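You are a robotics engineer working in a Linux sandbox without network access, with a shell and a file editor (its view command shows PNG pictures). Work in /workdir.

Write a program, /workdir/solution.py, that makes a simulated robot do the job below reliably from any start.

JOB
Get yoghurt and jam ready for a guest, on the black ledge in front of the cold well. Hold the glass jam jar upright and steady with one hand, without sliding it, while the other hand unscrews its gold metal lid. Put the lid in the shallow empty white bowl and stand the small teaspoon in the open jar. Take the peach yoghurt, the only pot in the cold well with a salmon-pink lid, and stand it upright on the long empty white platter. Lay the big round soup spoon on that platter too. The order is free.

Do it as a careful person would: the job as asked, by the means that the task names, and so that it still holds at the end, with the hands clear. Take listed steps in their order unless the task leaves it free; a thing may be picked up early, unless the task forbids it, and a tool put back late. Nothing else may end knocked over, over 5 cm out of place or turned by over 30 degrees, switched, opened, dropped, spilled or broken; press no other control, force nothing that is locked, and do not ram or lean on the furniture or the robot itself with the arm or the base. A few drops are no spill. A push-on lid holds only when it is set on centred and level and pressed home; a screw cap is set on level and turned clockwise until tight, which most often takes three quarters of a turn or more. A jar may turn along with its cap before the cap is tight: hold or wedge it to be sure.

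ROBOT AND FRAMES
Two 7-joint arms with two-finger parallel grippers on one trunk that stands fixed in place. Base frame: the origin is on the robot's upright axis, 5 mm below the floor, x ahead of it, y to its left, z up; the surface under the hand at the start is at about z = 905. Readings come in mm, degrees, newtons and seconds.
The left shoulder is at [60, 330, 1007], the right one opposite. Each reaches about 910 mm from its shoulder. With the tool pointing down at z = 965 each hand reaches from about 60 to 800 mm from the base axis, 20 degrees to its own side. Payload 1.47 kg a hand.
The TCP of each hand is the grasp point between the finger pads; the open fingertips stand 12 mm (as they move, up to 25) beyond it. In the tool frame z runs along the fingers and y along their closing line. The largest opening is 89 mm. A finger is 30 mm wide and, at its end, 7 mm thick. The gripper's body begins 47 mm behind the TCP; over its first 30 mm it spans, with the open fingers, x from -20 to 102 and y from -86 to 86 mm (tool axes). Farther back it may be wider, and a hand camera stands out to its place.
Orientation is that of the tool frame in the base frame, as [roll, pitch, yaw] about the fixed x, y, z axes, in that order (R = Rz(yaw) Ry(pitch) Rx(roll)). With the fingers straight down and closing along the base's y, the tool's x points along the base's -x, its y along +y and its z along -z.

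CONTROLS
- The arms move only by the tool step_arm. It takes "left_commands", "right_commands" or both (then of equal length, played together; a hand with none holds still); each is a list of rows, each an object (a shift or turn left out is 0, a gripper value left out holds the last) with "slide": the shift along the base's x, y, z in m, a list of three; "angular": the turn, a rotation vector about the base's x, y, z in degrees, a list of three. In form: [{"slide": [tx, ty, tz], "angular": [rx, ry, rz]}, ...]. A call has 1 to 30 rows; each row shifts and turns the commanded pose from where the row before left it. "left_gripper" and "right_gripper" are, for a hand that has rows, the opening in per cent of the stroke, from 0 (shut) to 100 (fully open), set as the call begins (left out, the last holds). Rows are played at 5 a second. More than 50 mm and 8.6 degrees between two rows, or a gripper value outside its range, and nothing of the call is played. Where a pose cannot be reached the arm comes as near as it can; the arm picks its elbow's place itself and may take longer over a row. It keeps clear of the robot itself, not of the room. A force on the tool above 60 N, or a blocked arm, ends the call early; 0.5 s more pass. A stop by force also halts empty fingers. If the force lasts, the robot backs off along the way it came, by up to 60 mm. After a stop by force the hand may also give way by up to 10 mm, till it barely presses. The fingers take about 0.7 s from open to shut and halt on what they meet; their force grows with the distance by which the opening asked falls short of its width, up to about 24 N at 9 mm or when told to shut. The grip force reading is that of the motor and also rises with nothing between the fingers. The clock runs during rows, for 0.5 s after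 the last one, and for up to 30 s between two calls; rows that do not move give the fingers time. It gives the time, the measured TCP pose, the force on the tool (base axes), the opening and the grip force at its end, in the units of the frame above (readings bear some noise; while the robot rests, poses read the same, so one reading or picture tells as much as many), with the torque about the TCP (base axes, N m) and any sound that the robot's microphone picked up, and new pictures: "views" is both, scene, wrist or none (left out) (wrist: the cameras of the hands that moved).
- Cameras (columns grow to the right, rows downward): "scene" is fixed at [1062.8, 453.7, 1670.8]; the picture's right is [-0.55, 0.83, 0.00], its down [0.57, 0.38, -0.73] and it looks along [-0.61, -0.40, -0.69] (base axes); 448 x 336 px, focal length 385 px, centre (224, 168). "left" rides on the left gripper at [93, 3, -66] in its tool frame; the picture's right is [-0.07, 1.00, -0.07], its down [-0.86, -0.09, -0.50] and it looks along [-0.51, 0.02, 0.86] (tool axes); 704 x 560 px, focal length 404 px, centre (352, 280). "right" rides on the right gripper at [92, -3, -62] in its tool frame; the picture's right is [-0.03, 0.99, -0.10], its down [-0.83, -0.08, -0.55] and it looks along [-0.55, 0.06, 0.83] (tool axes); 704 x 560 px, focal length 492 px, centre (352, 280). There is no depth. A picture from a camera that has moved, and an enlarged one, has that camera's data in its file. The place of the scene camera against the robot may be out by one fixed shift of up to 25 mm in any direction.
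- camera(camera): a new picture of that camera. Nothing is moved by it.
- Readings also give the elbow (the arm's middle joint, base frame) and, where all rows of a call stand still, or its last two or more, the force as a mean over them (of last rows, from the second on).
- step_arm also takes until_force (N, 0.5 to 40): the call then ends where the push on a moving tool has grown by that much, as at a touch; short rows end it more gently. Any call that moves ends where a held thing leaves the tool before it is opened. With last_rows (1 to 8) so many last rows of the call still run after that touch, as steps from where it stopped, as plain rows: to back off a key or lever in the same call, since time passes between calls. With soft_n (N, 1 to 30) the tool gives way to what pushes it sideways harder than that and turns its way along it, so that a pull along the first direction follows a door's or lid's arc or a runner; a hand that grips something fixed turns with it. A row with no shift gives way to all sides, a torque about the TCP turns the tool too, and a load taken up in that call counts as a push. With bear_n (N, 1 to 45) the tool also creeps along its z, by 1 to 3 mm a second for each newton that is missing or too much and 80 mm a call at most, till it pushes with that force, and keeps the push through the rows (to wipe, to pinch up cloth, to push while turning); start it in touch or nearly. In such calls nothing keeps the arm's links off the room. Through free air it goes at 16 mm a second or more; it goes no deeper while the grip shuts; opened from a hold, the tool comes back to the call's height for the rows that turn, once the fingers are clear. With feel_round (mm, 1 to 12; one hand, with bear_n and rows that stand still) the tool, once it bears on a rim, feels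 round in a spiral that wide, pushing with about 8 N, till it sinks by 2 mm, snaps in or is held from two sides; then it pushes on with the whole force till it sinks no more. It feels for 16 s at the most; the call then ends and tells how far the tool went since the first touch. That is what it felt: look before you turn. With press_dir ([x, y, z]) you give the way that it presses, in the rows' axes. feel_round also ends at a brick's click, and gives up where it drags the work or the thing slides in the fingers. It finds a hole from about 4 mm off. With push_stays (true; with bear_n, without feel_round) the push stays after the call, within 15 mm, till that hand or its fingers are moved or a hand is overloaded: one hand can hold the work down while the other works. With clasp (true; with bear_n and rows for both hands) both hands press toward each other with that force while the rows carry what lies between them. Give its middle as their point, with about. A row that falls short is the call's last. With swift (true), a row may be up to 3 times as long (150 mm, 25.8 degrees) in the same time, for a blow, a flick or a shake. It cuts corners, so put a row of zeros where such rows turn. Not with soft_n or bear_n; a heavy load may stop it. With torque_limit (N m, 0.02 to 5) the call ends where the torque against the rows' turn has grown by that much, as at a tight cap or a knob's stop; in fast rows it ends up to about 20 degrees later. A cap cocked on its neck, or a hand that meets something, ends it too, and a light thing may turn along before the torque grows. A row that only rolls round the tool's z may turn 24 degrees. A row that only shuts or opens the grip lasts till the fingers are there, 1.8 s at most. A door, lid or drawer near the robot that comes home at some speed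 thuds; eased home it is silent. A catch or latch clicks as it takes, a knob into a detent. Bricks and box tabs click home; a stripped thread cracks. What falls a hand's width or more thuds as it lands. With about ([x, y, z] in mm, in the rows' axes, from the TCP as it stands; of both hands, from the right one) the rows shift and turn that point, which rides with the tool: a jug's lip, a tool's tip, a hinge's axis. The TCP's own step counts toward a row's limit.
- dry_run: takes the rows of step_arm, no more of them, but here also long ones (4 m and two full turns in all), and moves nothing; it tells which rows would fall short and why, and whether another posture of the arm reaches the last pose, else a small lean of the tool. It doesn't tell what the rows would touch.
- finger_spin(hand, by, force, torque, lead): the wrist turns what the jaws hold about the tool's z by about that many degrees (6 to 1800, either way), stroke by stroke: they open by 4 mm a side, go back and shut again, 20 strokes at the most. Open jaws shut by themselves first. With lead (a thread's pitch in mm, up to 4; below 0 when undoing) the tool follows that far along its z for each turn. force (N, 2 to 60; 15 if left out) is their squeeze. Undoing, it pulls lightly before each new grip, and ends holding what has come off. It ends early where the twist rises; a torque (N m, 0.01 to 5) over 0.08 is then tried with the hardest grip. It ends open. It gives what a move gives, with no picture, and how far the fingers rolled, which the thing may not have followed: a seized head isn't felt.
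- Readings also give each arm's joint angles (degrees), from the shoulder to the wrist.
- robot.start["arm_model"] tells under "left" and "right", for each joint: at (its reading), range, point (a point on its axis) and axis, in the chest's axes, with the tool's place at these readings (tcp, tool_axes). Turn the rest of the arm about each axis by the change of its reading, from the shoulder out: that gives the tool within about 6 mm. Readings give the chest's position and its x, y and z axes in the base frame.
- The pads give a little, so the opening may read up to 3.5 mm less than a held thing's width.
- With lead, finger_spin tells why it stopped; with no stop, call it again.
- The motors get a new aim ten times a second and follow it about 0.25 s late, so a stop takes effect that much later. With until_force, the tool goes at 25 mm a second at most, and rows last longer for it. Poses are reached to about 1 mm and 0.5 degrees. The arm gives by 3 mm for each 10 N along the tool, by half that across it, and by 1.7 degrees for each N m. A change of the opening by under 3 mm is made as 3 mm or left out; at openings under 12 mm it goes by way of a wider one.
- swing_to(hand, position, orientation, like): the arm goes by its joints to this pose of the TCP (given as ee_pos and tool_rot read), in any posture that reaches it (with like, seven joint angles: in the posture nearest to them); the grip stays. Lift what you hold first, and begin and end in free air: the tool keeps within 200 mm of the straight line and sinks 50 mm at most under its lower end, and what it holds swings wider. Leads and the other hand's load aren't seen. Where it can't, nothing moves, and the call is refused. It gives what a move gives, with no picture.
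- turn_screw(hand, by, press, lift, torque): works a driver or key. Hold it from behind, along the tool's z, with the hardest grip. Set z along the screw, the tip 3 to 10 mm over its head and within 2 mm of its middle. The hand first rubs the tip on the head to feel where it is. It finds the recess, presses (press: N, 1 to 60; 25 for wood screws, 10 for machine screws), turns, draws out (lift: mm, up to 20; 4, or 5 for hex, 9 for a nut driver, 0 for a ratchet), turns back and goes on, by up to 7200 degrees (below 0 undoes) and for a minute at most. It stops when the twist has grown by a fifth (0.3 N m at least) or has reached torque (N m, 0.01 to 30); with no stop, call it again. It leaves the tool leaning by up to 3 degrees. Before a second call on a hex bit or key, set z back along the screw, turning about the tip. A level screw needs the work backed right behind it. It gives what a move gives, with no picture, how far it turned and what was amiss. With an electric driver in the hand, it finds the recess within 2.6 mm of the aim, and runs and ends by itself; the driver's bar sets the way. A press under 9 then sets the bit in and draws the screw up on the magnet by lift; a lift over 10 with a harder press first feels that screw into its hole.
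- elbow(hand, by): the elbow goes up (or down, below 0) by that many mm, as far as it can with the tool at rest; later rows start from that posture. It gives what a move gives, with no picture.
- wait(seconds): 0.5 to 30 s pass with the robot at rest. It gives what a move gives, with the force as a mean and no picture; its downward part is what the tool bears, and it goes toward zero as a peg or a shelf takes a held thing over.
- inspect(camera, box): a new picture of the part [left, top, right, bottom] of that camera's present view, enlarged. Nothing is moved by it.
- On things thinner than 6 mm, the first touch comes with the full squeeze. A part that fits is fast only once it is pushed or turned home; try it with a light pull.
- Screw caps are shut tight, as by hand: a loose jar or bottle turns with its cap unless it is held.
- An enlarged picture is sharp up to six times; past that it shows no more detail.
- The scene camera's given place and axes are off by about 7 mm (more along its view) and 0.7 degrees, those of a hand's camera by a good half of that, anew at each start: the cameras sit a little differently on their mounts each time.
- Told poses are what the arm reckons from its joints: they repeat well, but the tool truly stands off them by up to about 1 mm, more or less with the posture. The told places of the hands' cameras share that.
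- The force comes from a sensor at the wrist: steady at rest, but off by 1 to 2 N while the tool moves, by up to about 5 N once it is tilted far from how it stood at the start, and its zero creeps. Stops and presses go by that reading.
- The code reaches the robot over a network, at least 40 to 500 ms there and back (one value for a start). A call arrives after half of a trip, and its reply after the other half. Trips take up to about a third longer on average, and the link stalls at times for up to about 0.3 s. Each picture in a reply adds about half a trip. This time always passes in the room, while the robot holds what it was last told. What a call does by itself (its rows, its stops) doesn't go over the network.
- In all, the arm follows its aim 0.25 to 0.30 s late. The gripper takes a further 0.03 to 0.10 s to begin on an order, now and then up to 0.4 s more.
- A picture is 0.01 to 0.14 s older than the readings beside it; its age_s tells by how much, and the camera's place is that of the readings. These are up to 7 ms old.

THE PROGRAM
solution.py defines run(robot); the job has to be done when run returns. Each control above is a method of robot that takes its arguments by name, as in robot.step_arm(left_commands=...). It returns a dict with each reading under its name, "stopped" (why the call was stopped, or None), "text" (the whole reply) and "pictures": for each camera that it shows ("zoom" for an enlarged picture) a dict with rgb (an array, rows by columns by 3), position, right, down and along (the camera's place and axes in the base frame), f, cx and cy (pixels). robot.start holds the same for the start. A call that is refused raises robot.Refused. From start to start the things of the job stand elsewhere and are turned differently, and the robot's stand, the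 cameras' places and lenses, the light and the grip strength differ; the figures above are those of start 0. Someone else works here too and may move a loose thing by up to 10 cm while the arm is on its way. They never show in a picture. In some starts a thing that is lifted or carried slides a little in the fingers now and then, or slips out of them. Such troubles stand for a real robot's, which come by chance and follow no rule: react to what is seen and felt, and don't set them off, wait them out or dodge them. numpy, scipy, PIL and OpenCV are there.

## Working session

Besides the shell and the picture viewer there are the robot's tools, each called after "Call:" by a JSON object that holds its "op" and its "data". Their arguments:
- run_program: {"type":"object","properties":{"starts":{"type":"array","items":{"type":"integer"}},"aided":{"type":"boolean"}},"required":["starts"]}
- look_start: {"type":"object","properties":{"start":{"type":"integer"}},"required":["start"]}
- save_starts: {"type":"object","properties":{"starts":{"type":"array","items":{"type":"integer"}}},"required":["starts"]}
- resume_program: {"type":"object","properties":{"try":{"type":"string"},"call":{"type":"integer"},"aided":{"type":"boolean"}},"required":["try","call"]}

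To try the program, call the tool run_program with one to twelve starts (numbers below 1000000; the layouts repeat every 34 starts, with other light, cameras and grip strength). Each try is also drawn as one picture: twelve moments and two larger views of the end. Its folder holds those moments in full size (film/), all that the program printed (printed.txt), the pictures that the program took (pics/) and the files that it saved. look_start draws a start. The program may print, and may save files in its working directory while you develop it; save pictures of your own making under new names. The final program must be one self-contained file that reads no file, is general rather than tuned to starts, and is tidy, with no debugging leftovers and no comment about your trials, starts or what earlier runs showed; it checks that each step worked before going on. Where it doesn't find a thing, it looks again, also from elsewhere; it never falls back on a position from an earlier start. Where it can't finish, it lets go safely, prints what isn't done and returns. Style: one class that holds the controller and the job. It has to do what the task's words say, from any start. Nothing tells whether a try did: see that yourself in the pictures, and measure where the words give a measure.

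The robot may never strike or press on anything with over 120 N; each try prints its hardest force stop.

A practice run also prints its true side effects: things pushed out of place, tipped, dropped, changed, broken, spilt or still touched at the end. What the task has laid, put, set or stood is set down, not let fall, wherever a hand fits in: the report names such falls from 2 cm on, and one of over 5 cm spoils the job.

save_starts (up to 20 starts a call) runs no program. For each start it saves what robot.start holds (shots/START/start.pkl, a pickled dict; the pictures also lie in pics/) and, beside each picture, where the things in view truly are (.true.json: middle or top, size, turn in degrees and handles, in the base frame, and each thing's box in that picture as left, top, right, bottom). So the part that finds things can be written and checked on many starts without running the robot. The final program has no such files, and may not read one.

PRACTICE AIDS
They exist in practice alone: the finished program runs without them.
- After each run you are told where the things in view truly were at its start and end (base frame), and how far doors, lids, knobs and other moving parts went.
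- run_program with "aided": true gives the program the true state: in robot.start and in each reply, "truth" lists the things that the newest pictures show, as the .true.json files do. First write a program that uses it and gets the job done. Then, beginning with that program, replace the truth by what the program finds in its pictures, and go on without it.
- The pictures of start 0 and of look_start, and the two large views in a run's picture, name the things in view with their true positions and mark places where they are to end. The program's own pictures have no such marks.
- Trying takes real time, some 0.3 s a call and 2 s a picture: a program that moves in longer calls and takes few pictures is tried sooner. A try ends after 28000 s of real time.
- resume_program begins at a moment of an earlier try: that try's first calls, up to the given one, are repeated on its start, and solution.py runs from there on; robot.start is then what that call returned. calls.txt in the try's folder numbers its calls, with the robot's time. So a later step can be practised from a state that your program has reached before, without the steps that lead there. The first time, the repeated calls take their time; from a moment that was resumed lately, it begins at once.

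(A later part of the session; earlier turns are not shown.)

```bash
cd /workdir && cat src/d_job.py
```

```text
    def view(self, hand, picture):
        """A hand's picture, its camera corrected and the robot's own parts masked out."""
        view = make_view(picture, hand)
        view["pose"] = corrected(view["told"], self.mount_error[hand])
        position, rot = self.pose(hand)
        balls = self.tool_balls(hand)
        balls = balls[balls[:, 2] > -70]
        view = hide_balls(view, position + balls[:, :3] @ rot.T, balls[:, 3] + 5)
        other = OTHER[hand]
        centres, radii = arm_balls(self.arms[other], self.joints(other), self.tool_balls(other))
        return hide_balls(view, centres[0], radii + 5)

    def past_jar(self, views, name):
        """The views without the parts in which the jar may hide this thing."""
        if name in ("jar", "lid") or "jar" not in self.room:
            return views
        return [hide_balls(view, self.places["jar"].foot + np.outer([25, 55, 85], UP), [38] * 3) for view in views]

    def snapshot(self, hand):
        self.state = self.robot.wait(seconds=0.5)
        return self.view(hand, self.robot.camera(camera=hand)["pictures"][hand])

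    def look(self, hand, point, distance, heading, lean):
        """A list with the view of a point from about that direction; empty if the arm can't get there."""
        for more_lean, farther in ((0, 0), (12, 0), (24, -30), (30, 100)):
            pose = self.view_pose(hand, point, distance + farther, heading, lean + more_lean)
            if self.hand_gap([pose], STROKE) > 30 and self.travel(hand, self.posture(hand, [pose])[0]):
                return [self.snapshot(hand)]
        return []

    def look_around(self, point, directions=((-40, 50), (0, 10), (40, 50))):
        """Views of a point by a free hand, each from so far aside and with such a lean."""
        hand = OTHER[self.held.hand] if self.held else self.hands_for(point, point)[0]
        if not self.held:
            self.park(OTHER[hand])
        heading = self.bearing(hand, point)
        return [view for aside, lean in directions for view in self.look(hand, point, 350, heading + aside, lean)]

    def sweep(self, spread=0.0):
        """Views of the whole ledge and of the well, their directions varied by about the spread."""
        stops = {"left": [(450, 90, -10, 22), (740, 170, -30, 45), (450, 310, -25, 30), (450, 520, 30, 22)],
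                 "right": [(450, -110, 10, 22), (740, -200, 30, 45), (740, -340, -15, 35), (450, -330, 25, 30),
                           (450, -540, -30, 22)]}
        hands, views = [hand for hand in SIDE if not self.holds(hand)], []
        self.park(hands[-1])
        for hand in hands:
            for x, y, *direction in stops[hand]:
                point = np.array([x, y, self.table - 80 * (x > 700)])
                views += self.look(hand, point, 400, *(direction + spread * self.random.normal(size=2)))
            self.park(hand)
        return views

    # ------------------------------------------------------------------------ where things are

    def survey(self):
        views = [self.snapshot(hand) for hand in SIDE] + self.sweep()
        self.mount_error, self.table, shared = calibrate(views, self.table)
        for view in views:
            view["pose"] = corrected(view["told"], self.mount_error[view["hand"]])
        log("CAL", self.table, shared, self.mount_error)
        self.find_counter(views)
        for name in ("lid", "platter", "bowl", "pot", "soup spoon", "teaspoon"):
            self.find(name, views)

    def find_counter(self, views):
        grid = plane((200, -600), (1000, 600), self.table, 2)
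        field = edge_field(views, "light", grid, True)
        heading, rear = best_line(field, grid, np.arange(-15, 15, 0.25), 480, 720)
        front = -best_line(field, grid, [heading + 180], 240 - rear, 340 - rear)[1]
        behind = grid @ toward(heading) > rear
        well_end = best_line(field * behind, grid, [heading + 90], -560, -200)[1]
        ahead, left = toward(heading)[:2], toward(heading + 90)[:2]
        self.room = {
            "ledge": Block(ahead * (front + rear) / 2, heading, ((rear - front) / 2, 2000), 0, self.table),
            "counter": Block(ahead * (rear + 400) + left * (well_end - 800), heading, (400, 800), 0, self.table + 20),
            "well": Block(ahead * (rear + 400), heading, (400, 2000), 0, self.table - 45)}
        log("COUNTER", heading, front, rear, well_end)

    def candidates(self, name, views, near):
        """The places at which the views may show a thing."""
        places, clear = [], self.past_jar(views, name)
        for level in LEVELS[name]:
            ground, count = ("well", 12) if level < 0 else ("ledge", 3)
            corners = ((550, -600), (1100, 600)) if level < 0 else ((200, -720), (720, 720))
            if near is not None:
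                corners = near[:2] - 180, near[:2] + 180
            places += search(clear, SHAPES[name], self.table + level, *corners, self.room[ground], count)
        if name == "pot":
            places = self.sort_out_pots(places, clear)
        if name == "teaspoon" and "soup spoon" in self.room:
            places = [place for place in places if overlap(place, self.places["soup spoon"]) < 0.3]
        if name == "teaspoon" and "jar" in self.room and not self.jar_is_shut():
            leans = [Place(shape, self.places["jar"].foot, yaw, 1.0, 0.0) for shape in STANDING for yaw in range(0, 360, 4)]
            places.append(refine(views, max(leans, key=lambda place: fit_score(views, place))))
        return places

    def find(self, name, views, near=None):
        """Search the views for a thing, everywhere or near a point, and note it. Tells whether it was found."""
        def appeal(place):
            return place.score + 0.1 * (near is not None and np.linalg.norm(place.foot - near) < 10)

        places = self.candidates(name, views, near) if views else []
        log("FIND", name, len(views), [(p.foot.round().tolist(), round(p.yaw), round(p.score, 2)) for p in places])
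        places = [place for place in places if appeal(place) > LEAST_SCORE[name]]
        if places:
            self.note(name, max(places, key=appeal))
        return bool(places)

    def sort_out_pots(self, places, views):
        """Give a list with the one pot whose lid is salmon pink, if there is one; the others become obstacles."""
        pots, hues, pink = [], [], []
        for place in places:
            clear = [view for view in views if fit_score([view], place) > LEAST_SCORE["pot"]]
            if clear:
                pots.append(refine(clear, place))
                hues.append(np.median([lid_hue(view, pots[-1]) for view in clear]))
                log("POTS", pots[-1].foot.round(), round(pots[-1].score, 2), [round(lid_hue(view, pots[-1])) for view in clear])
        hue = min(hues, key=lambda hue: abs(hue - SALMON), default=180)
        if abs(hue - SALMON) < 15 and sum(abs(other - hue) < 8 for other in hues) == 1:
            pink.append(pots.pop(hues.index(hue)))
        for foot in (pot.foot for pot in pots if pot.foot[2] < self.table - 50):
            self.room[f"pot at {foot.round()}"] = Block(foot[:2], 0, 35.5, 35.5, foot[2] + 66, 0.15)
        return pink

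    def note(self, name, place):
        long, wide, corner, height = (84, 84, 42, 138) if stands(place) else BULK[name]
        self.places[name] = place
        self.room[name] = Block(place.foot[:2], place.yaw, (long / 2, wide / 2), corner, place.foot[2] + height)
        self.lost.discard(name)
        log("NOTE", name, place.foot.round(1), round(place.yaw, 1), round(place.scale, 3), round(place.score, 2))
        if name == "lid" and self.jar_is_shut():
            self.note("jar", place._replace(shape=SHAPES["jar"], foot=at(place.foot, self.table)))

    def jar_is_shut(self):
        return "lid" in self.room and self.places["lid"].foot[2] > self.table + 70

    def confirm(self, name, view):
        """Check, as far as a view shows it, that a thing is in its place, and make that place more exact."""
        old, (view,) = self.places[name], self.past_jar([view], name)
        new, seen = refine([view], old), share_seen(view, old)
        log("CONFIRM", name, (new.foot - old.foot).round(1), round(new.yaw - old.yaw, 1), round(fit_along([view], new).mean() / (seen + 1e-6), 2), "seen", round(seen, 2))
        if fit_along([view], new).mean() > 0.8 * LEAST_SCORE[name] * seen and np.linalg.norm(new.foot - old.foot) < 7:
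            if seen > 0.6:
                self.note(name, new)
        elif seen > 0.3 and name not in self.hard_to_see:
            self.lost.add(name)
            raise RuntimeError(f"the {name} isn't where it was")

    def locate(self, name):
        """If a thing is lost, look for it around its last place, and then everywhere."""
        if name not in self.lost:
            return
        old = self.places.get(name)
        if old and self.find(name, self.look_around(laid_out(old)[0].mean(0)), old.foot):
            if np.linalg.norm(self.places[name].foot - old.foot) < 3:
                self.hard_to_see.add(name)
        elif not self.find(name, self.sweep(spread=12)):
            raise RuntimeError(f"the {name} is not to be seen")

    def is_served(self, name):
        home = HOME[name]
        if name not in self.room or name in self.fallen or {name, home} & self.lost:
            return False
        if home == "jar":
            return stands(self.places[name])
        return plan_distance(self.room[home], laid_out(self.places[name])[0]).max() < -5

    # ------------------------------------------------------------------------ taking things

    def hands_for(self, source, goal):
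        """The hands, first the one that is better placed to take a thing from here to there."""
        return sorted(SIDE, key=lambda hand: max(1.3 * self.stretch(hand, source), self.stretch(hand, goal)))

    def best_grasp(self, hand, grasps):
        """Of grasps (pose, worth), the one that suits the arm best, with the posture in which it hovers over it."""
        best, choice = -np.inf, None
        grasps = [(pose, worth + self.whim()) for pose, worth in grasps]
        for pose, worth in sorted(grasps, key=lambda grasp: -grasp[1])[:60]:
            hover = backed(pose, 100)
            if worth + 30 > best and self.hand_gap([hover], STROKE) > 3:
                joints, merit = self.posture(hand, [hover, pose, (at(pose[0], self.table + 110), pose[1])])
                if merit + worth > best:
                    best, choice = merit + worth, (pose, joints)
        return choice

    def approach(self, name, grasps, opening):
        """Hover over the best of a hand's grasps and look again. Gives the hand and that grasp, if any."""
        old = self.places[name]
        hands = self.hands_for(old.foot, self.places[HOME[name]].foot)
        for hand in sorted(hands, key=lambda hand: self.dead_ends.count((name, hand)) // 2):
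            self.park(OTHER[hand])
            choice = self.best_grasp(hand, grasps(hand))
            if choice and self.travel(hand, choice[1]):
                break
        else:
            return None, None
        position, rot = choice[0]
        log("GRASP", name, hand, position.round(1), round(heading_of(rot[:, 0])), round(np.degrees(np.arcsin(rot[2, 0]))), (rot.T @ (old.foot + BULK[name][3] * UP - position)).round())
        self.grip(hand, STROKE)
        self.confirm(name, self.snapshot(hand))
        self.grip(hand, opening)
        new = self.places[name]
        twist = turn((new.yaw - old.yaw) * UP * bool(new.shape.period))
        return hand, (new.foot + twist @ (position - old.foot), twist @ rot)

    def reach_in(self, hand, name, pose):
        """Advance gently along the fingers to the pose."""
        position, rot = pose
        self.ways_out.append((hand, self.command[hand]))
        back = (position - self.command[hand][0]) @ rot[:, 2]
        self.move(hand, [backed(pose, 0.8 * back), pose], step=5, settle=1, until_force=4)
        if np.linalg.norm(self.pose(hand)[0] - position) > 4:
            self.lost.add(name)
            raise RuntimeError(f"the {hand} hand met something on its way to the {name}")

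    def feel_down(self, hand, name, pose, lowest, highest):
        """Sink until something bears the hand or its load; that is due between two heights over the pose."""
        position, rot = pose
        self.ways_out.append((hand, self.command[hand]))
        self.move(hand, [(at(position, self.command[hand][0][2]), rot)])
        for height, step in ((22, 5), (5, 2.5), (lowest, 1)):
            stop = position + height * UP
            if self.command[hand][0][2] > stop[2] and not self.move(hand, [(stop, rot)], step=step, until_force=3):
                break
        log("FELT", name, round(self.pose(hand)[0][2] - position[2], 1))
        if self.pose(hand)[0][2] > position[2] + highest:
            self.lost.add(name)
            raise RuntimeError(f"the {hand} hand met something on its way to the {name}")

    def close_on(self, hand, name):
        self.grip(hand, 0)
        if not self.grips(hand, name):
            self.lost.add(name)
            raise RuntimeError(f"the {hand} hand missed the {name}")

    def take_up(self, hand, name):
        """From now on the thing rides with the hand."""
        place, (position, rot) = self.places[name], self.pose(hand)
        foot, axes, balls = rot.T @ (place.foot - position), rot.T @ turn(place.yaw * UP), load_balls(name)
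        foot[1] = 0  # the fingers centre what they take
        balls[:, :3] = foot + balls[:, :3] @ axes.T
        self.held = Held(name, hand, foot, axes, balls)
        self.ways_out.pop()
        del self.room[name]

    def take_flat(self, name, spots, width, space=5):
        """Take a low thing, the fingertips on what it lies on, and draw it so far clear of the dishes.

        Spots are (mm along the thing, heading to it, worth). Tells whether a hand had a way to any of them.
        """
        place, opening, grasps = self.places[name], width + 14, []
        under = [key for key in ("ledge", "platter", "bowl")
                 if key in self.room and plan_distance(self.room[key], place.foot) < -10 * (key != "ledge")]
        for (along, heading, worth), lean, aside in product(spots, (0, -15, 15, -30, 30), (0, -4, 4)):
            rot, spot = aim(place.yaw + heading, lean), place.foot + along * place.scale * toward(place.yaw)
            pose = spot - rot @ [-lean / 3, aside, fingertip(opening)] + (15 - abs(lean) / 3) * abs(rot[2, 0]) * UP, rot
            gap = self.hand_gap([pose], opening, (name, *under))
            if gap > -2 and plan_distance(self.room["ledge"], spot) < -5:
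                grasps.append((pose, worth + 8 * min(gap, 5) - 1.5 * abs(lean) - 4 * abs(aside)))
        hand, pose = self.approach(name, lambda hand: grasps, opening)
        if hand is None:
            return False
        self.feel_down(hand, name, pose, -12, 10)
        self.shift(hand, max(fingertip(width) - fingertip(opening), 0.3) * UP)
        self.confirm(name, self.snapshot(hand))
< truncated lines 266-356 >
...self.move(hand, way[:1], step=7) and self.move(hand, way[1:], step=28, angle=7, settle=1)
                        and self.check_hold()):
                    raise RuntimeError(f"the {name} didn't get to the {onto}")
                return goal
        return None

    def set_down(self, pose, opening, onto, watcher=None):
        """Lower the held thing until it rests, let go, back away and look at it. The watcher keeps the goal in view."""
        hand, name = self.held.hand, self.held.name
        if watcher:
            self.confirm(onto, self.snapshot(watcher))
        self.feel_down(hand, onto, pose, 1 if onto == "jar" else -12, 25)
        if watcher:
            self.confirm(onto, self.snapshot(watcher))
        if not self.check_hold():
            raise RuntimeError(f"the {name} wasn't set down")
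        place = self.held_place()
        if onto == "jar":
            place = Place(STANDING[0], self.places["jar"].foot, place.yaw + 180, 1.0, 0.0)
        self.grip(hand, opening)
        self.held = None
        self.fallen.discard(name)
        self.hard_to_see.discard(name)
        self.note(name, place)
        self.ways_out[-1] = hand, backed(self.command[hand], 80)
        self.back_out()
        if stands(place):
            self.lost.add(name)
        else:
            self.confirm(name, self.snapshot(hand))

    def put_aside(self):
        """Set the held thing down on a free part of the ledge, where either hand can take it anew."""
        name = self.held.name
        spots = plane((300, -500), (620, 500), self.table, 30).reshape(-1, 3)
        spots = spots[plan_distance(self.room["ledge"], spots) < -20 - BULK[name][0] / 2]
        space = np.min([plan_distance(block, spots) for block in self.room.values() if block.top > self.table + 5], 0)
        far = np.max([self.stretch(hand, spots) for hand in SIDE], 0)
        worth = 0.5 * np.minimum(space, 30 + BULK[name][0]) - np.maximum(far - 540, 0) ** 2 / 400
        if self.jar_is_shut():
            worth += np.minimum(plan_distance(self.room["jar"], spots), 240)
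        worth[space < BULK[name][0] / 2 + 15] = -np.inf
        goals = [(self.pose_for(spots[k], turn(yaw * UP)), worth[k])
                 for k in np.argsort(-worth)[:8] for yaw in range(0, 360, 45) if np.isfinite(worth[k])]
        opening = min(self.opening(self.held.hand) + 20, STROKE)
        self.park(OTHER[self.held.hand])
        pose = self.carry(goals, opening, "ledge")
        if pose is None:
            raise RuntimeError(f"there is no place to put the {name} down")
        self.set_down(pose, opening, "ledge")

    def deliver(self, poses, wider, watcher=None):
        """Bring the held thing home at one of these tool poses, or else put it aside."""
        hand, home = self.held.hand, HOME[self.held.name]
        opening = min(self.opening(hand) + wider, STROKE)
        if watcher is None:
            self.park(OTHER[hand])
        pose = self.carry([(pose, 0) for pose in poses], opening, home)
        if pose is None:
            self.dead_ends += [(self.held.name, hand)] * (2 if self.stretch(hand, self.places[home].foot) > 600 else 1)
            self.put_aside()
        else:
            self.set_down(pose, opening, home, watcher or hand)

    # ------------------------------------------------------------------------ the job

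    def platter_spot(self, along, across):
        """A spot on the platter's floor, so far from its middle toward the right shoulder."""
        platter = self.places["platter"]
        spot, shoulder = platter.foot.copy(), self.arms["right"]["point"][1] - platter.foot
        for distance, axis in ((along, toward(platter.yaw)), (across, toward(platter.yaw + 90))):
            spot += distance * axis * np.sign(axis @ shoulder)
        return at(spot, self.table + 4)

    def serve_soup_spoon(self):
        if not self.held:
            spots = [(along, heading, -abs(along - 8) / 2) for along in (20, 8, -10, -30, -55) for heading in (0, 180)]
            self.take_spoon("soup spoon", spots)
        yaw = self.places["platter"].yaw
        self.deliver([self.pose_for(self.platter_spot(-35, 15), turn((yaw + flip + skew) * UP))
                      for flip in (0, 180) for skew in (-15, 0, 15)], 20)

    def plan_jar(self):
        """Which hand holds the jar, the heading of both hands, and the postures from which they close in."""
        jar, options = self.places["jar"].foot, []
        for holder, heading in product(SIDE, range(-180, 180, 6)):
            turner = OTHER[holder]
            hold, on_lid = self.jar_grasps(heading)
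            outside = backed(hold, 75)
            way_in = [(outside[0] + 70 * UP, hold[1]), outside, hold]
            strokes = [(on_lid[0] + 45 * UP, on_lid[1]), *((on_lid[0], aim(heading + k)) for k in (0, -40, 40))]
            gap = self.hand_gap(subdivide(way_in[0], way_in[1:], 15, 90), STROKE, ("jar", "lid", "ledge"))
            if gap < 4 or abs(wrap(heading - self.bearing(holder, jar))) > 130:
                continue
            joints, merit = self.posture(holder, way_in)
            top_joints, top_merit = (None, 0) if joints is None else self.posture(turner, strokes)
            if top_joints is None:
                continue
            (mine, my_radii), (theirs, their_radii) = (
                arm_balls(self.arms[hand], [posture, *self.track(hand, posture, way)[0]], np.zeros((0, 4)))
                for hand, posture, way in ((holder, joints, way_in), (turner, top_joints, strokes[:2])))
            apart = min((cdist(a, b) - my_radii[:, None] - their_radii).min() for a, b in product(mine, theirs))
            if apart > 22:
                worth = merit + top_merit + min(gap, 25) + 0.2 * min(apart, 120) + self.whim()
                worth += 25 * (self.stretch(turner, self.places["bowl"].foot) < 640)
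                options.append((worth, holder, heading, joints, top_joints))
        log("JARPLAN", len(options), [(round(o[0]), o[1], o[2]) for o in sorted(options, key=lambda o: -o[0])[:3]] or [(0, "-", 0)])
        return max(options, key=lambda option: option[0])[1:] if options else None

    def jar_grasps(self, heading):
        """The poses of the hand that holds the jar from the side and of the one that turns its lid."""
        return ((self.places["jar"].foot + 52 * UP - 6 * toward(heading), aim(heading, 80)),
                (self.places["lid"].foot + fingertip(61) * UP, aim(heading)))

    def open_jar(self):
        for hand in SIDE:
            self.park(hand)
        plan = self.plan_jar()
        if plan is None:
            if "teaspoon" in self.room and plan_distance(self.room["jar"], self.places["teaspoon"].foot) < 220:
                self.take_teaspoon()
            raise RuntimeError("there is no room yet to hold the jar")
        holder, heading, joints, top_joints = plan
        turner = OTHER[holder]
        if not (self.travel(holder, joints) and self.shift(holder, -70 * UP, step=5, until_force=4)
                and self.travel(turner, top_joints)):
            self.lost.add("lid")
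            raise RuntimeError("the hands didn't get to the jar")
        self.confirm("lid", self.snapshot(turner))
        self.reach_in(holder, "lid", self.jar_grasps(heading)[0])
        self.confirm("lid", self.snapshot(turner))
        self.close_on(holder, "jar")
        self.reach_in(turner, "lid", self.jar_grasps(heading)[1])
        self.unscrew(holder, turner)
        position, rot = self.command[turner]
        self.places["lid"] = self.places["lid"]._replace(foot=position - fingertip(61) * UP)
        self.take_up(turner, "lid")
        self.shift(turner, 25 * UP, step=4)
        self.back_out()

    def unscrew(self, holder, turner):
        """Turn the lid anticlockwise, stroke by stroke and yielding sideways, until it follows a light pull."""
        position, rot = self.command[turner]
        for _ in range(12):
            self.grip(turner, 73)
            self.move(turner, [(position, turn(-40 * UP) @ rot)], settle=2)
            unloaded = self.force(turner)
            self.close_on(turner, "lid")
            for angle, pace, rise in ((-32, 2, 0.1), (40, 8, 0.65)):
                position = position + at(np.clip(0.4 * (self.force(turner) - unloaded), -1, 1), rise)
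                if not self.move(turner, [(position, turn(angle * UP) @ rot)], angle=pace, settle=2):
                    raise RuntimeError("the lid doesn't turn")
            if not self.grips(holder, "jar"):
                raise RuntimeError("the jar isn't held any more")
            for pull in (3.5, 5.5, 9):
                self.move(turner, [(position + pull * UP, turn(40 * UP) @ rot)], step=1.2, settle=3)
                if self.force(turner)[2] < unloaded[2] - 1.5:
                    break
            else:
                return
            self.move(turner, [(position, turn(40 * UP) @ rot)], step=2)
        raise RuntimeError("the lid doesn't come off")

    def serve_lid(self):
        if self.jar_is_shut():
            self.open_jar()
        elif not (self.held or self.take_flat("lid", [(0, heading, 0) for heading in range(0, 360, 30)], 60)):
            raise RuntimeError("no hand has a way to the lid")
        if not self.check_hold():
            return
        floor = at(self.places["bowl"].foot, self.table + 10)
        self.deliver([self.pose_for(floor, turn(yaw * UP)) for yaw in range(0, 360, 30)], 6)

    def pot_grasps(self, hand):
        """Grasps of the pot, best under its rim, that clear its neighbours; a leaning hand reaches farther."""
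        foot, grasps = self.places["pot"].foot, []
        needed_lean = (self.stretch(hand, np.array([foot, self.platter_spot(92, 0)])) - 640) / 4.3
        for swing, lean, aside, depth in product(range(-100, 101, 4), (0, 10, 17, 24, 30), (0, 3, 6, 9), (29, 10)):
            rot = aim(self.bearing(hand, foot) + swing, lean)
            position = foot + 66 * UP + rot @ [-aside - lean / 6, 0, depth]
            way = [backed((position, rot), distance) for distance in range(0, 60, 8)]
            gap = self.room_gap(np.array([p - position + foot + 56 * UP for p, _ in way]), 30, ("pot", "well"))
            for opening in (STROKE, 66):
                gap = gap > 0 and min(gap, self.hand_gap(way, opening, ("pot", "well")))
            if gap > 0:
                worth = 8 * min(gap, 4) + 3 * depth - 0.5 * lean - 0.25 * aside ** 2 + 30 * np.sum(lean > needed_lean)
                grasps.append((way[0], worth))
        return grasps

    def serve_yoghurt(self):
        if not self.held:
            hand, pose = self.approach("pot", self.pot_grasps, STROKE)
            if hand is None:
                self.lost.add("pot")
                raise RuntimeError("no hand has a way to the pot")
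            self.reach_in(hand, "pot", pose)
            self.confirm("pot", self.snapshot(hand))
            self.close_on(hand, "pot")
            self.take_up(hand, "pot")
            self.move(hand, [backed(pose, 56)], step=6)
        self.deliver([self.pose_for(self.platter_spot(92, 0), turn(yaw * UP)) for yaw in range(0, 360, 15)], 30)

    def take_teaspoon(self):
        self.locate("teaspoon")
        spots = [(along, heading, worth + heading / 6) for along, worth in ((-46, 60), (-56, 35), (-15, 0), (5, 0))
                 for heading in (0, 180)]
        self.take_spoon("teaspoon", spots)

    def serve_teaspoon(self):
        if not self.held:
            self.take_teaspoon()
        watcher, poses = OTHER[self.held.hand], []
        jar = self.places["jar"].foot
        for view in self.look(watcher, jar + 100 * UP, 330, self.bearing(watcher, jar), 75):
            self.confirm("jar", view)
        balls = hand_balls(10)
        for heading in range(0, 360, 15):
            axes = turn(heading * UP) @ turn([0, -80, 0]) @ turn(180 * UP)
            tip = self.places["jar"].foot + 3 * UP - 10 * toward(heading)
            position, rot = self.pose_for(tip - axes @ [70, 0, 13], axes)
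            rise = max(rise_over(self.room["jar"], position + balls[:, :3] @ rot.T, balls[:, 3] + 4).max(), 0)
            if rise < 13:
                poses.append((position + rise * UP, rot))
        self.deliver(poses, 40, watcher)

    def serve(self, name, step):
        """Carry out a step until its thing is home, recovering from whatever goes wrong."""
        self.setbacks = 0
        for _ in range(10):
            try:
                if self.held and self.held.name != name:
                    self.put_aside()
                self.locate(HOME[name])
                self.locate(name)
                if self.is_served(name):
                    return
                step()
            except (RuntimeError, self.robot.Refused) as trouble:
                print(trouble)
                log("TROUBLE", trouble)
                self.setbacks += 1
                self.check_hold()
                self.back_out()
                if self.setbacks > 4:
                    break
        if self.held:
            self.put_aside()

    def look_over(self):
        """Find the served things anew where they belong."""
        for home in ("jar", "bowl", "platter"):
            served = [name for name in HOME if HOME[name] == home and self.is_served(name)]
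            if served:
                views = self.look_around(laid_out(self.places[home])[0].mean(0))
                self.find(home, views, self.places[home].foot)
                self.lost |= {name for name in served if not self.find(name, views, self.places[name].foot)}

    def withdraw(self):
        """Leave both hands empty and out of the way; what is still held is first lowered until it rests."""
        self.back_out()
        if self.check_hold():
            hand, self.held = self.held.hand, None
            self.shift(hand, (self.table - 130 - self.pose(hand)[0][2]) * UP, step=5, until_force=3)
            self.grip(hand, self.opening(hand) + 20)
            self.shift(hand, -100 * self.pose(hand)[1][:, 2], step=10)
        for hand in sorted(SIDE, key=lambda hand: -self.pose(hand)[0][2]):
            self.park(hand)

    def run(self):
        steps = {"soup spoon": self.serve_soup_spoon, "lid": self.serve_lid,
                 "pot": self.serve_yoghurt, "teaspoon": self.serve_teaspoon}
        try:
            try:
                self.survey()
                for _ in range(2):
                    for name, step in steps.items():
                        if name != "teaspoon" or not self.jar_is_shut():
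                            self.serve(name, step)
                    self.look_over()
                    if all(self.is_served(name) for name in steps):
                        break
            finally:
                self.withdraw()
        except (RuntimeError, self.robot.Refused) as trouble:
            print(trouble)
        for name in steps:
            if not self.is_served(name):
                print(f"not done: the {name} hasn't been brought to the {HOME[name]}")
```

```bash
cd /workdir && sed -n 262,360p src/d_job.py
```

```text
            return False
        self.feel_down(hand, name, pose, -12, 10)
        self.shift(hand, max(fingertip(width) - fingertip(opening), 0.3) * UP)
        self.confirm(name, self.snapshot(hand))
        self.close_on(hand, name)
        self.take_up(hand, name)
        dishes = [self.room[key] for key in ("platter", "bowl", "jar") if key in self.room and key not in under]
        self.shift(hand, way_clear(laid_out(self.held_place())[0], dishes, space) + 2 * UP, step=4)
        return True

    def take_spoon(self, name, spots):
        """Take a spoon by its handle. If that lies too close to something, draw the spoon out by its scoop."""
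        if self.take_flat(name, spots, 8):
            return
        long, wide = BULK[name][:2]
        if self.take_flat(name, [(long / 2 - 23, heading, 0) for heading in (0, 180)], wide, space=32):
            self.set_down(self.command[self.held.hand], wide + 14, "ledge")
        raise RuntimeError(f"no hand had a way to the handle of the {name}")

    def check_hold(self):
        """If the held thing is gone from the fingers, count it as fallen and lost. Tells whether it is held."""
        if self.held and not self.grips(self.held.hand, self.held.name):
            name, place = self.held.name, self.held_place()
            print(f"the {name} slipped out of the {self.held.hand} hand")
            log("SLIPPED", name, place.foot.round())
            self.places[name] = place._replace(foot=at(place.foot, self.table))
            self.held = None
            self.lost.add(name)
            self.fallen.add(name)
        return self.held is not None

    def back_out(self):
        """Withdraw the hands that have reached in; one that carries nothing lets go first."""
        while self.ways_out:
            hand, pose = self.ways_out.pop()
            if not self.holds(hand) and self.state[hand + "_grasp_force"] > 5:
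                self.grip(hand, self.opening(hand) + 18)
            self.move(hand, [pose], step=10)

    # ------------------------------------------------------------------------ carrying and setting down

    def held_place(self):
        position, rot = self.pose(self.held.hand)
        return self.places[self.held.name]._replace(foot=position + rot @ self.held.foot,
                                                    yaw=heading_of(rot @ self.held.axes[:, 0]))

    def pose_for(self, foot, axes):
        """The tool pose that gives the held thing this foot and these axes."""
        rot = axes @ self.held.axes.T
        return foot - rot @ self.held.foot, rot

    def carry_way(self, goal, yaw):
        """A short, low way to just over the goal; the hand turns by yaw while it points down the most."""
        (p0, r0), (p1, r1) = self.command[self.held.hand], goal
        shares, balls = np.linspace(0, 1, 20), self.tool_balls(self.held.hand)
        tilt, radii = turn_between(r0, turn(-yaw * UP) @ r1), balls[:, 3] + 22
        split = (abs(yaw) + 0.1) / (abs(yaw) + np.linalg.norm(tilt) + 0.2)
        spans = ([0, split], [split, 1]) if r0[2, 2] < r1[2, 2] else ([1 - split, 1], [0, 1 - split])
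        turned, tipped = (np.interp(shares, span, [0, 1]) for span in spans)
        rots = turn(np.outer(turned, yaw * UP)) @ turn(np.outer(tipped, tilt)) @ r0
        bend = np.outer(4 * shares * (1 - shares), toward(heading_of(p1 - p0) + 90))
        ways = []
        for bulge in (0, -60, 60, -120, 120):
            points = (p0 + np.outer(shares, p1 - p0) + bulge * bend) * [1, 1, 0]
            length = 50 + np.linalg.norm(np.diff(points, axis=0), axis=1).sum()
            centres = points[:, None] + balls[:, :3] @ rots.transpose(0, 2, 1)
            z = np.max([self.table + radii - centres[..., 2],
                        *(rise_over(block, centres, radii) for block in self.room.values())], axis=(0, 2))
            z[[0, -1]] = np.maximum(z[[0, -1]], [p0[2], p1[2]])
            z = ndimage.maximum_filter1d(np.minimum(np.maximum.accumulate(z), np.maximum.accumulate(z[::-1])[::-1]), 3)
            outside = plan_distance(self.room["ledge"], points + rots @ self.held.foot) > -45
            ways.append((length * np.mean(z - self.table + 200 * outside), points + np.outer(z, UP)))
        return list(zip(min(ways, key=lambda way: way[0])[1], rots))

    def carry(self, goals, opening, onto):
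        """Carry the held thing over the best of the goals (pose, worth) and give that; None if none is in reach."""
        hand, name = self.held.hand, self.held.name
        trips = []
        for goal, worth in goals:
            yaw = wrap(heading_of(goal[1][:, 1]) - heading_of(self.command[hand][1][:, 1]))
            if self.hand_gap([goal, backed(goal, 80)], opening, ("ledge", onto)) > 8:
                trips += [(worth - abs(angle) / 30 + self.whim(), goal, angle)
                          for angle in (yaw, yaw - np.copysign(360, yaw)) if abs(angle) < 290]
        options = []
        for worth, goal, yaw in sorted(trips, key=lambda trip: -trip[0])[:80]:
            if sum(option[0] > worth + 20 for option in options) < 3:
                way = self.carry_way(goal, yaw)
                stops = [self.command[hand], *way[:-1:3], way[-1], goal, backed(goal, 80)]
                joints, comfort = (rows[0] for rows in self.track(hand, self.joints(hand), stops))
                if comfort > 0:
                    options.append((worth + min(comfort, 25) - self.oddness(hand, joints, goal), goal, way))
        for merit, goal, way in sorted(options, key=lambda option: -option[0])[:8]:
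            if self.in_reach(hand, [*way, goal, backed(goal, 80)]):
                log("CARRY", name, hand, round(merit), len(options), goal[0].round(), round(heading_of(goal[1][:, 0])), "top", round(max(p[2] for p, r in way) - self.table))
                if not (self.move(hand, way[:1], step=7) and self.move(hand, way[1:], step=28, angle=7, settle=1)
                        and self.check_hold()):
                    raise RuntimeError(f"the {name} didn't get to the {onto}")
                return goal
        return None
```

```bash
cd /workdir && cat src/c_motion.py
```

```text
class Breakfast:
    """The controller of both arms and the job that it does."""

    def __init__(self, robot):
        self.robot = robot
        self.state = robot.start
        self.arms = {hand: read_arm_model(robot.start, hand) for hand in SIDE}
        self.command = {hand: self.pose(hand) for hand in SIDE}
        self.mount = {hand: self.camera_mount(hand) for hand in SIDE}
        self.mount_error = {hand: np.zeros(6) for hand in SIDE}
        self.random = np.random.default_rng(0)
        self.table = 905.0
        self.room = {"counter": Block(np.array([900.0, 0.0]), 0.0, (680.0, 2000.0), 0.0, self.table + 125)}
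        self.places = {}
        self.held = None
        self.setbacks = 0         # how often the present step has gone wrong
        self.dead_ends = []       # a thing and a hand, for each time that it couldn't bring the thing home
        self.ways_out = []        # hands that have reached in, each with the pose to which it backs out
        self.lost = set(BULK)     # things that have to be looked for
        self.fallen = set()       # things that fell and have yet to be set down by hand
        self.hard_to_see = set()  # things that a close look missed although they were in their place

    # ------------------------------------------------------------------------ readings

    def pose(self, hand):
        rot = Rotation.from_euler("xyz", self.state[hand + "_tool_rot"], degrees=True)
        return np.array(self.state[hand + "_ee_pos"]), rot.as_matrix()

    def joints(self, hand):
        return np.radians(self.state[hand + "_joint angles"])

    def opening(self, hand):
        return self.state[hand + "_width"]

    def force(self, hand):
        return np.array(self.state[hand + "_force"])

    def bearing(self, hand, point):
        """The heading from a hand's shoulder to a point."""
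        return heading_of(point[:2] - self.arms[hand]["point"][1, :2])

    def stretch(self, hand, points):
        """The level distance from a hand's shoulder to points."""
        return np.linalg.norm(points[..., :2] - self.arms[hand]["point"][1, :2], axis=-1)

    def holds(self, hand):
        return self.held is not None and self.held.hand == hand

    def grips(self, hand, name):
        return WIDTHS[name][0] < self.opening(hand) < WIDTHS[name][1]

    # ------------------------------------------------------------------------ planning

    def whim(self):
        """A random bonus for a choice; it grows with the setbacks, so that new attempts go other ways."""
        return 10 * self.setbacks * self.random.normal()

    def tool_balls(self, hand):
        balls = hand_balls(self.opening(hand))
        return np.vstack([balls, self.held.balls]) if self.holds(hand) else balls

    def room_gap(self, centres, radii, ignore=()):
        gaps = [(block_distance(block, centres) - radii).min(-1)
                for name, block in self.room.items() if name not in ignore]
        return np.min(gaps, axis=0)

    def hand_gap(self, poses, opening, ignore=()):
        """The least gap between the room and a hand at these poses."""
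        balls = hand_balls(opening)
        return self.room_gap(np.array([p + balls[:, :3] @ r.T for p, r in poses]), balls[:, 3], ignore).min()

    def arm_gap(self, hand, joints, reaching=False):
        """Per posture, the least gap to the other arm, the trunk and the room, which a reaching hand may touch."""
        balls, other = self.tool_balls(hand), OTHER[hand]
        centres, radii = arm_balls(self.arms[hand], joints, balls)
        theirs, their_radii = arm_balls(self.arms[other], self.joints(other), self.tool_balls(other))
        between = cdist(centres.reshape(-1, 3), theirs[0]) - their_radii
        to_other = (between.min(1).reshape(centres.shape[:2]) - radii).min(1)
        to_shoulder = (np.linalg.norm(centres - theirs[0, 0], axis=-1) - radii).min(1) - 128
        to_trunk = (np.linalg.norm(centres[..., :2] - [-124, 0], axis=-1) - radii).min(1) - 30
        count = len(radii) - reaching * len(balls)
        return np.min([self.room_gap(centres[:, :count], radii[:count]), to_other - 10, to_shoulder, to_trunk], axis=0)

    def track(self, hand, joints, poses):
        """Follow the poses from each posture. Gives the last postures and how comfortable each way is."""
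        arm = self.arms[hand]
        joints = np.atleast_2d(joints)
        comfort = np.full(len(joints), 30.0)
        for pose in [poses[0], *subdivide(poses[0], poses[1:], 50, 15)]:
            moved, there = inverse(arm, joints, pose, 8)
            there &= np.abs(moved - joints).max(1) < 0.7
            gap = self.arm_gap(hand, moved, reaching=True)
            elbow = forward(arm, moved)[2][:, 3, 2] - arm["point"][1, 2]
            comfort = np.where(there, np.min([comfort, joint_margin(arm, moved) - 4, gap - 5, elbow / 3 - 10], 0), -1)
            joints = moved
            if comfort.max() < 0:
                break
        return joints, comfort

    def plain_posture(self, hand, pose):
        """Roughly the posture for a pose with the elbow up and nothing twisted."""
        swivel = self.bearing(hand, pose[0] - 250 * pose[1][:, 2]) * self.arms[hand]["axis"][0, 2]
        return np.radians([swivel, 10, 0, 100, 0, 70, 0])

    def oddness(self, hand, joints, pose):
        off = np.degrees(joints - self.plain_posture(hand, pose))
        return np.linalg.norm(off * [0.1, 0, 0.1, 0, 0.08, 0.05, 0.02], axis=-1)

    def posture(self, hand, poses):
        """The best posture at the first pose from which straight moves lead through the rest, and its merit."""
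        arm = self.arms[hand]
        scatter = self.random.normal(size=(48, 7)) * np.radians([25, 20, 25, 20, 60, 25, 90])
        seeds = np.clip(self.plain_posture(hand, poses[0]) + scatter, *arm["range"].T)
        joints, there = inverse(arm, seeds, poses[0], 25)
        if not there.any():
            return None, -np.inf
        joints = joints[there]
        comfort = self.track(hand, joints, poses)[1]
        merit = np.where(comfort > 0, comfort - self.oddness(hand, joints, poses[0]), -np.inf)
        return (joints[merit.argmax()] if comfort.max() > 0 else None), merit.max()

    def joint_route(self, hand, goal, clearance):
        """Postures between which the arm swings freely from where it is to the goal, or None."""
        arm, ends = self.arms[hand], np.array([self.joints(hand), goal])
        end_gaps = self.arm_gap(hand, ends)

        def free(first, last):
            leg = np.linspace(first, last, 3 + int(np.abs(last - first).max() / 0.05))
            needed = (end_gaps - 3 + 40 * cdist(leg[:, :6], ends[:, :6])).min(1)
            return (self.arm_gap(hand, leg) > np.minimum(needed, clearance)).all()

        def nudged(joints):
            tcp, tool = (rows[0] for rows in forward(arm, joints)[:2])
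            shift, twist = self.random.normal(size=(2, 3)) * [[45], [12]]
            return inverse(arm, joints, (tcp + shift + 45 * (UP - tool[:, 2]), turn(twist) @ tool), 10)[0][0]

        if free(*ends):
            return [goal]
        trees = [[ends[0]]], [[ends[1]]]
        for side in (0, 1) * 80:
            branch = trees[side][int(len(trees[side]) * self.random.random() ** 2)]
            joints = nudged(branch[-1])
            if joint_margin(arm, joints) > 4 and free(branch[-1], joints):
                trees[side].append([*branch, joints])
                for other in trees[1 - side][:1] + trees[1 - side][1:][-2:]:
                    if free(joints, other[-1]):
                        return [*branch, joints, *other[::-1]][::1 - 2 * side][1:]
        return None

    def in_reach(self, hand, poses):
        """Whether the controller itself finds that straight moves lead through the poses."""
        rows = self.rows(hand, subdivide(self.command[hand], poses, 200, 40))[:30]
        return "fall short" not in self.robot.dry_run(**{hand + "_commands": rows})["text"]

    # ------------------------------------------------------------------------ moving

    def rows(self, hand, poses):
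        return [{"slide": ((p1 - p0) / 1000).tolist(), "angular": turn_between(r0, r1).tolist()}
                for (p0, r0), (p1, r1) in zip([self.command[hand], *poses], poses)]

    def move(self, hand, poses, step=30.0, angle=8.0, settle=0, **options):
        """Straight moves through the poses, step mm a row. Tells whether the hand got to the last one."""
        path = subdivide(self.command[hand], poses, step, angle) + [poses[-1]] * settle
        for first in range(0, len(path), 30):
            part = path[first:first + 30]
            self.state = self.robot.step_arm(**{hand + "_commands": self.rows(hand, part)}, **options)
            if self.state["stopped"] or "out of reach" in self.state["text"]:
                self.command[hand] = self.pose(hand)
                return False
            self.command[hand] = part[-1]
        return True

    def shift(self, hand, vector, **options):
        position, rot = self.command[hand]
        return self.move(hand, [(position + vector, rot)], **options)

    def grip(self, hand, opening):
        """Drive the fingers toward an opening and give the one at which they stand."""
        percent = float(np.clip(100 * opening / STROKE, 0, 100))
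        self.state = self.robot.step_arm(**{hand + "_commands": [{}], hand + "_gripper": percent})
        return self.opening(hand)

    def swing(self, hand, joints, splits=2):
        """Go by the joints to a posture, in halves where the controller refuses the whole."""
        tcp, tool = forward(self.arms[hand], joints)[:2]
        angles = Rotation.from_matrix(tool[0]).as_euler("xyz", degrees=True)
        try:
            self.state = self.robot.swing_to(hand=hand, position=tcp[0].tolist(), orientation=angles.tolist(),
                                             like=np.degrees(joints).tolist())
        except self.robot.Refused:
            middle = (self.joints(hand) + joints) / 2
            return splits > 0 and self.swing(hand, middle, splits - 1) and self.swing(hand, joints, splits - 1)
        arrived = not self.state["stopped"] and np.linalg.norm(self.pose(hand)[0] - tcp[0]) < 5
        self.command[hand] = (tcp[0], tool[0]) if arrived else self.pose(hand)
        return arrived

    def travel(self, hand, goal):
        """Bring an empty hand through free air to a posture. Tells whether it got there."""
        route = None if goal is None else self.joint_route(hand, goal, 25) or self.joint_route(hand, goal, 12)
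        if route is None:
            return False
        for joints in route:
            start = self.joints(hand)
            count = 1 + int(np.abs(joints - start)[:6].max() / 1.2)
            if not all(self.swing(hand, stop) for stop in np.linspace(start, joints, count + 1)[1:]):
                return False
        return True

    def park(self, hand):
        """Bring an empty hand out of the way, with its fingers open."""
        pose = np.array([270.0, 560.0 * SIDE[hand], self.table + 280]), aim(45 * SIDE[hand], 10)
        if np.linalg.norm(self.pose(hand)[0] - pose[0]) > 30 and not self.travel(hand, self.posture(hand, [pose])[0]):
            raise RuntimeError(f"the {hand} hand can't get out of the way")
        if self.opening(hand) < STROKE - 3:
            self.grip(hand, STROKE)

    # ------------------------------------------------------------------------ cameras

    def camera_mount(self, hand):
        """The pose of a hand's camera in its tool frame."""
        picture = self.robot.start["pictures"][hand]
        position, rot = self.pose(hand)
        axes = np.array([picture["right"], picture["down"], picture["along"]]).T
        return rot.T @ (picture["position"] - position), rot.T @ axes

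    def view_pose(self, hand, point, distance, heading, lean):
        """The tool pose that shows a point a little above the picture's middle, clear of the fingers."""
        rot = aim(heading, lean)
        offset, axes = self.mount[hand]
        return point - rot @ (offset + axes @ [0.0, -0.1 * distance, distance]), rot
```

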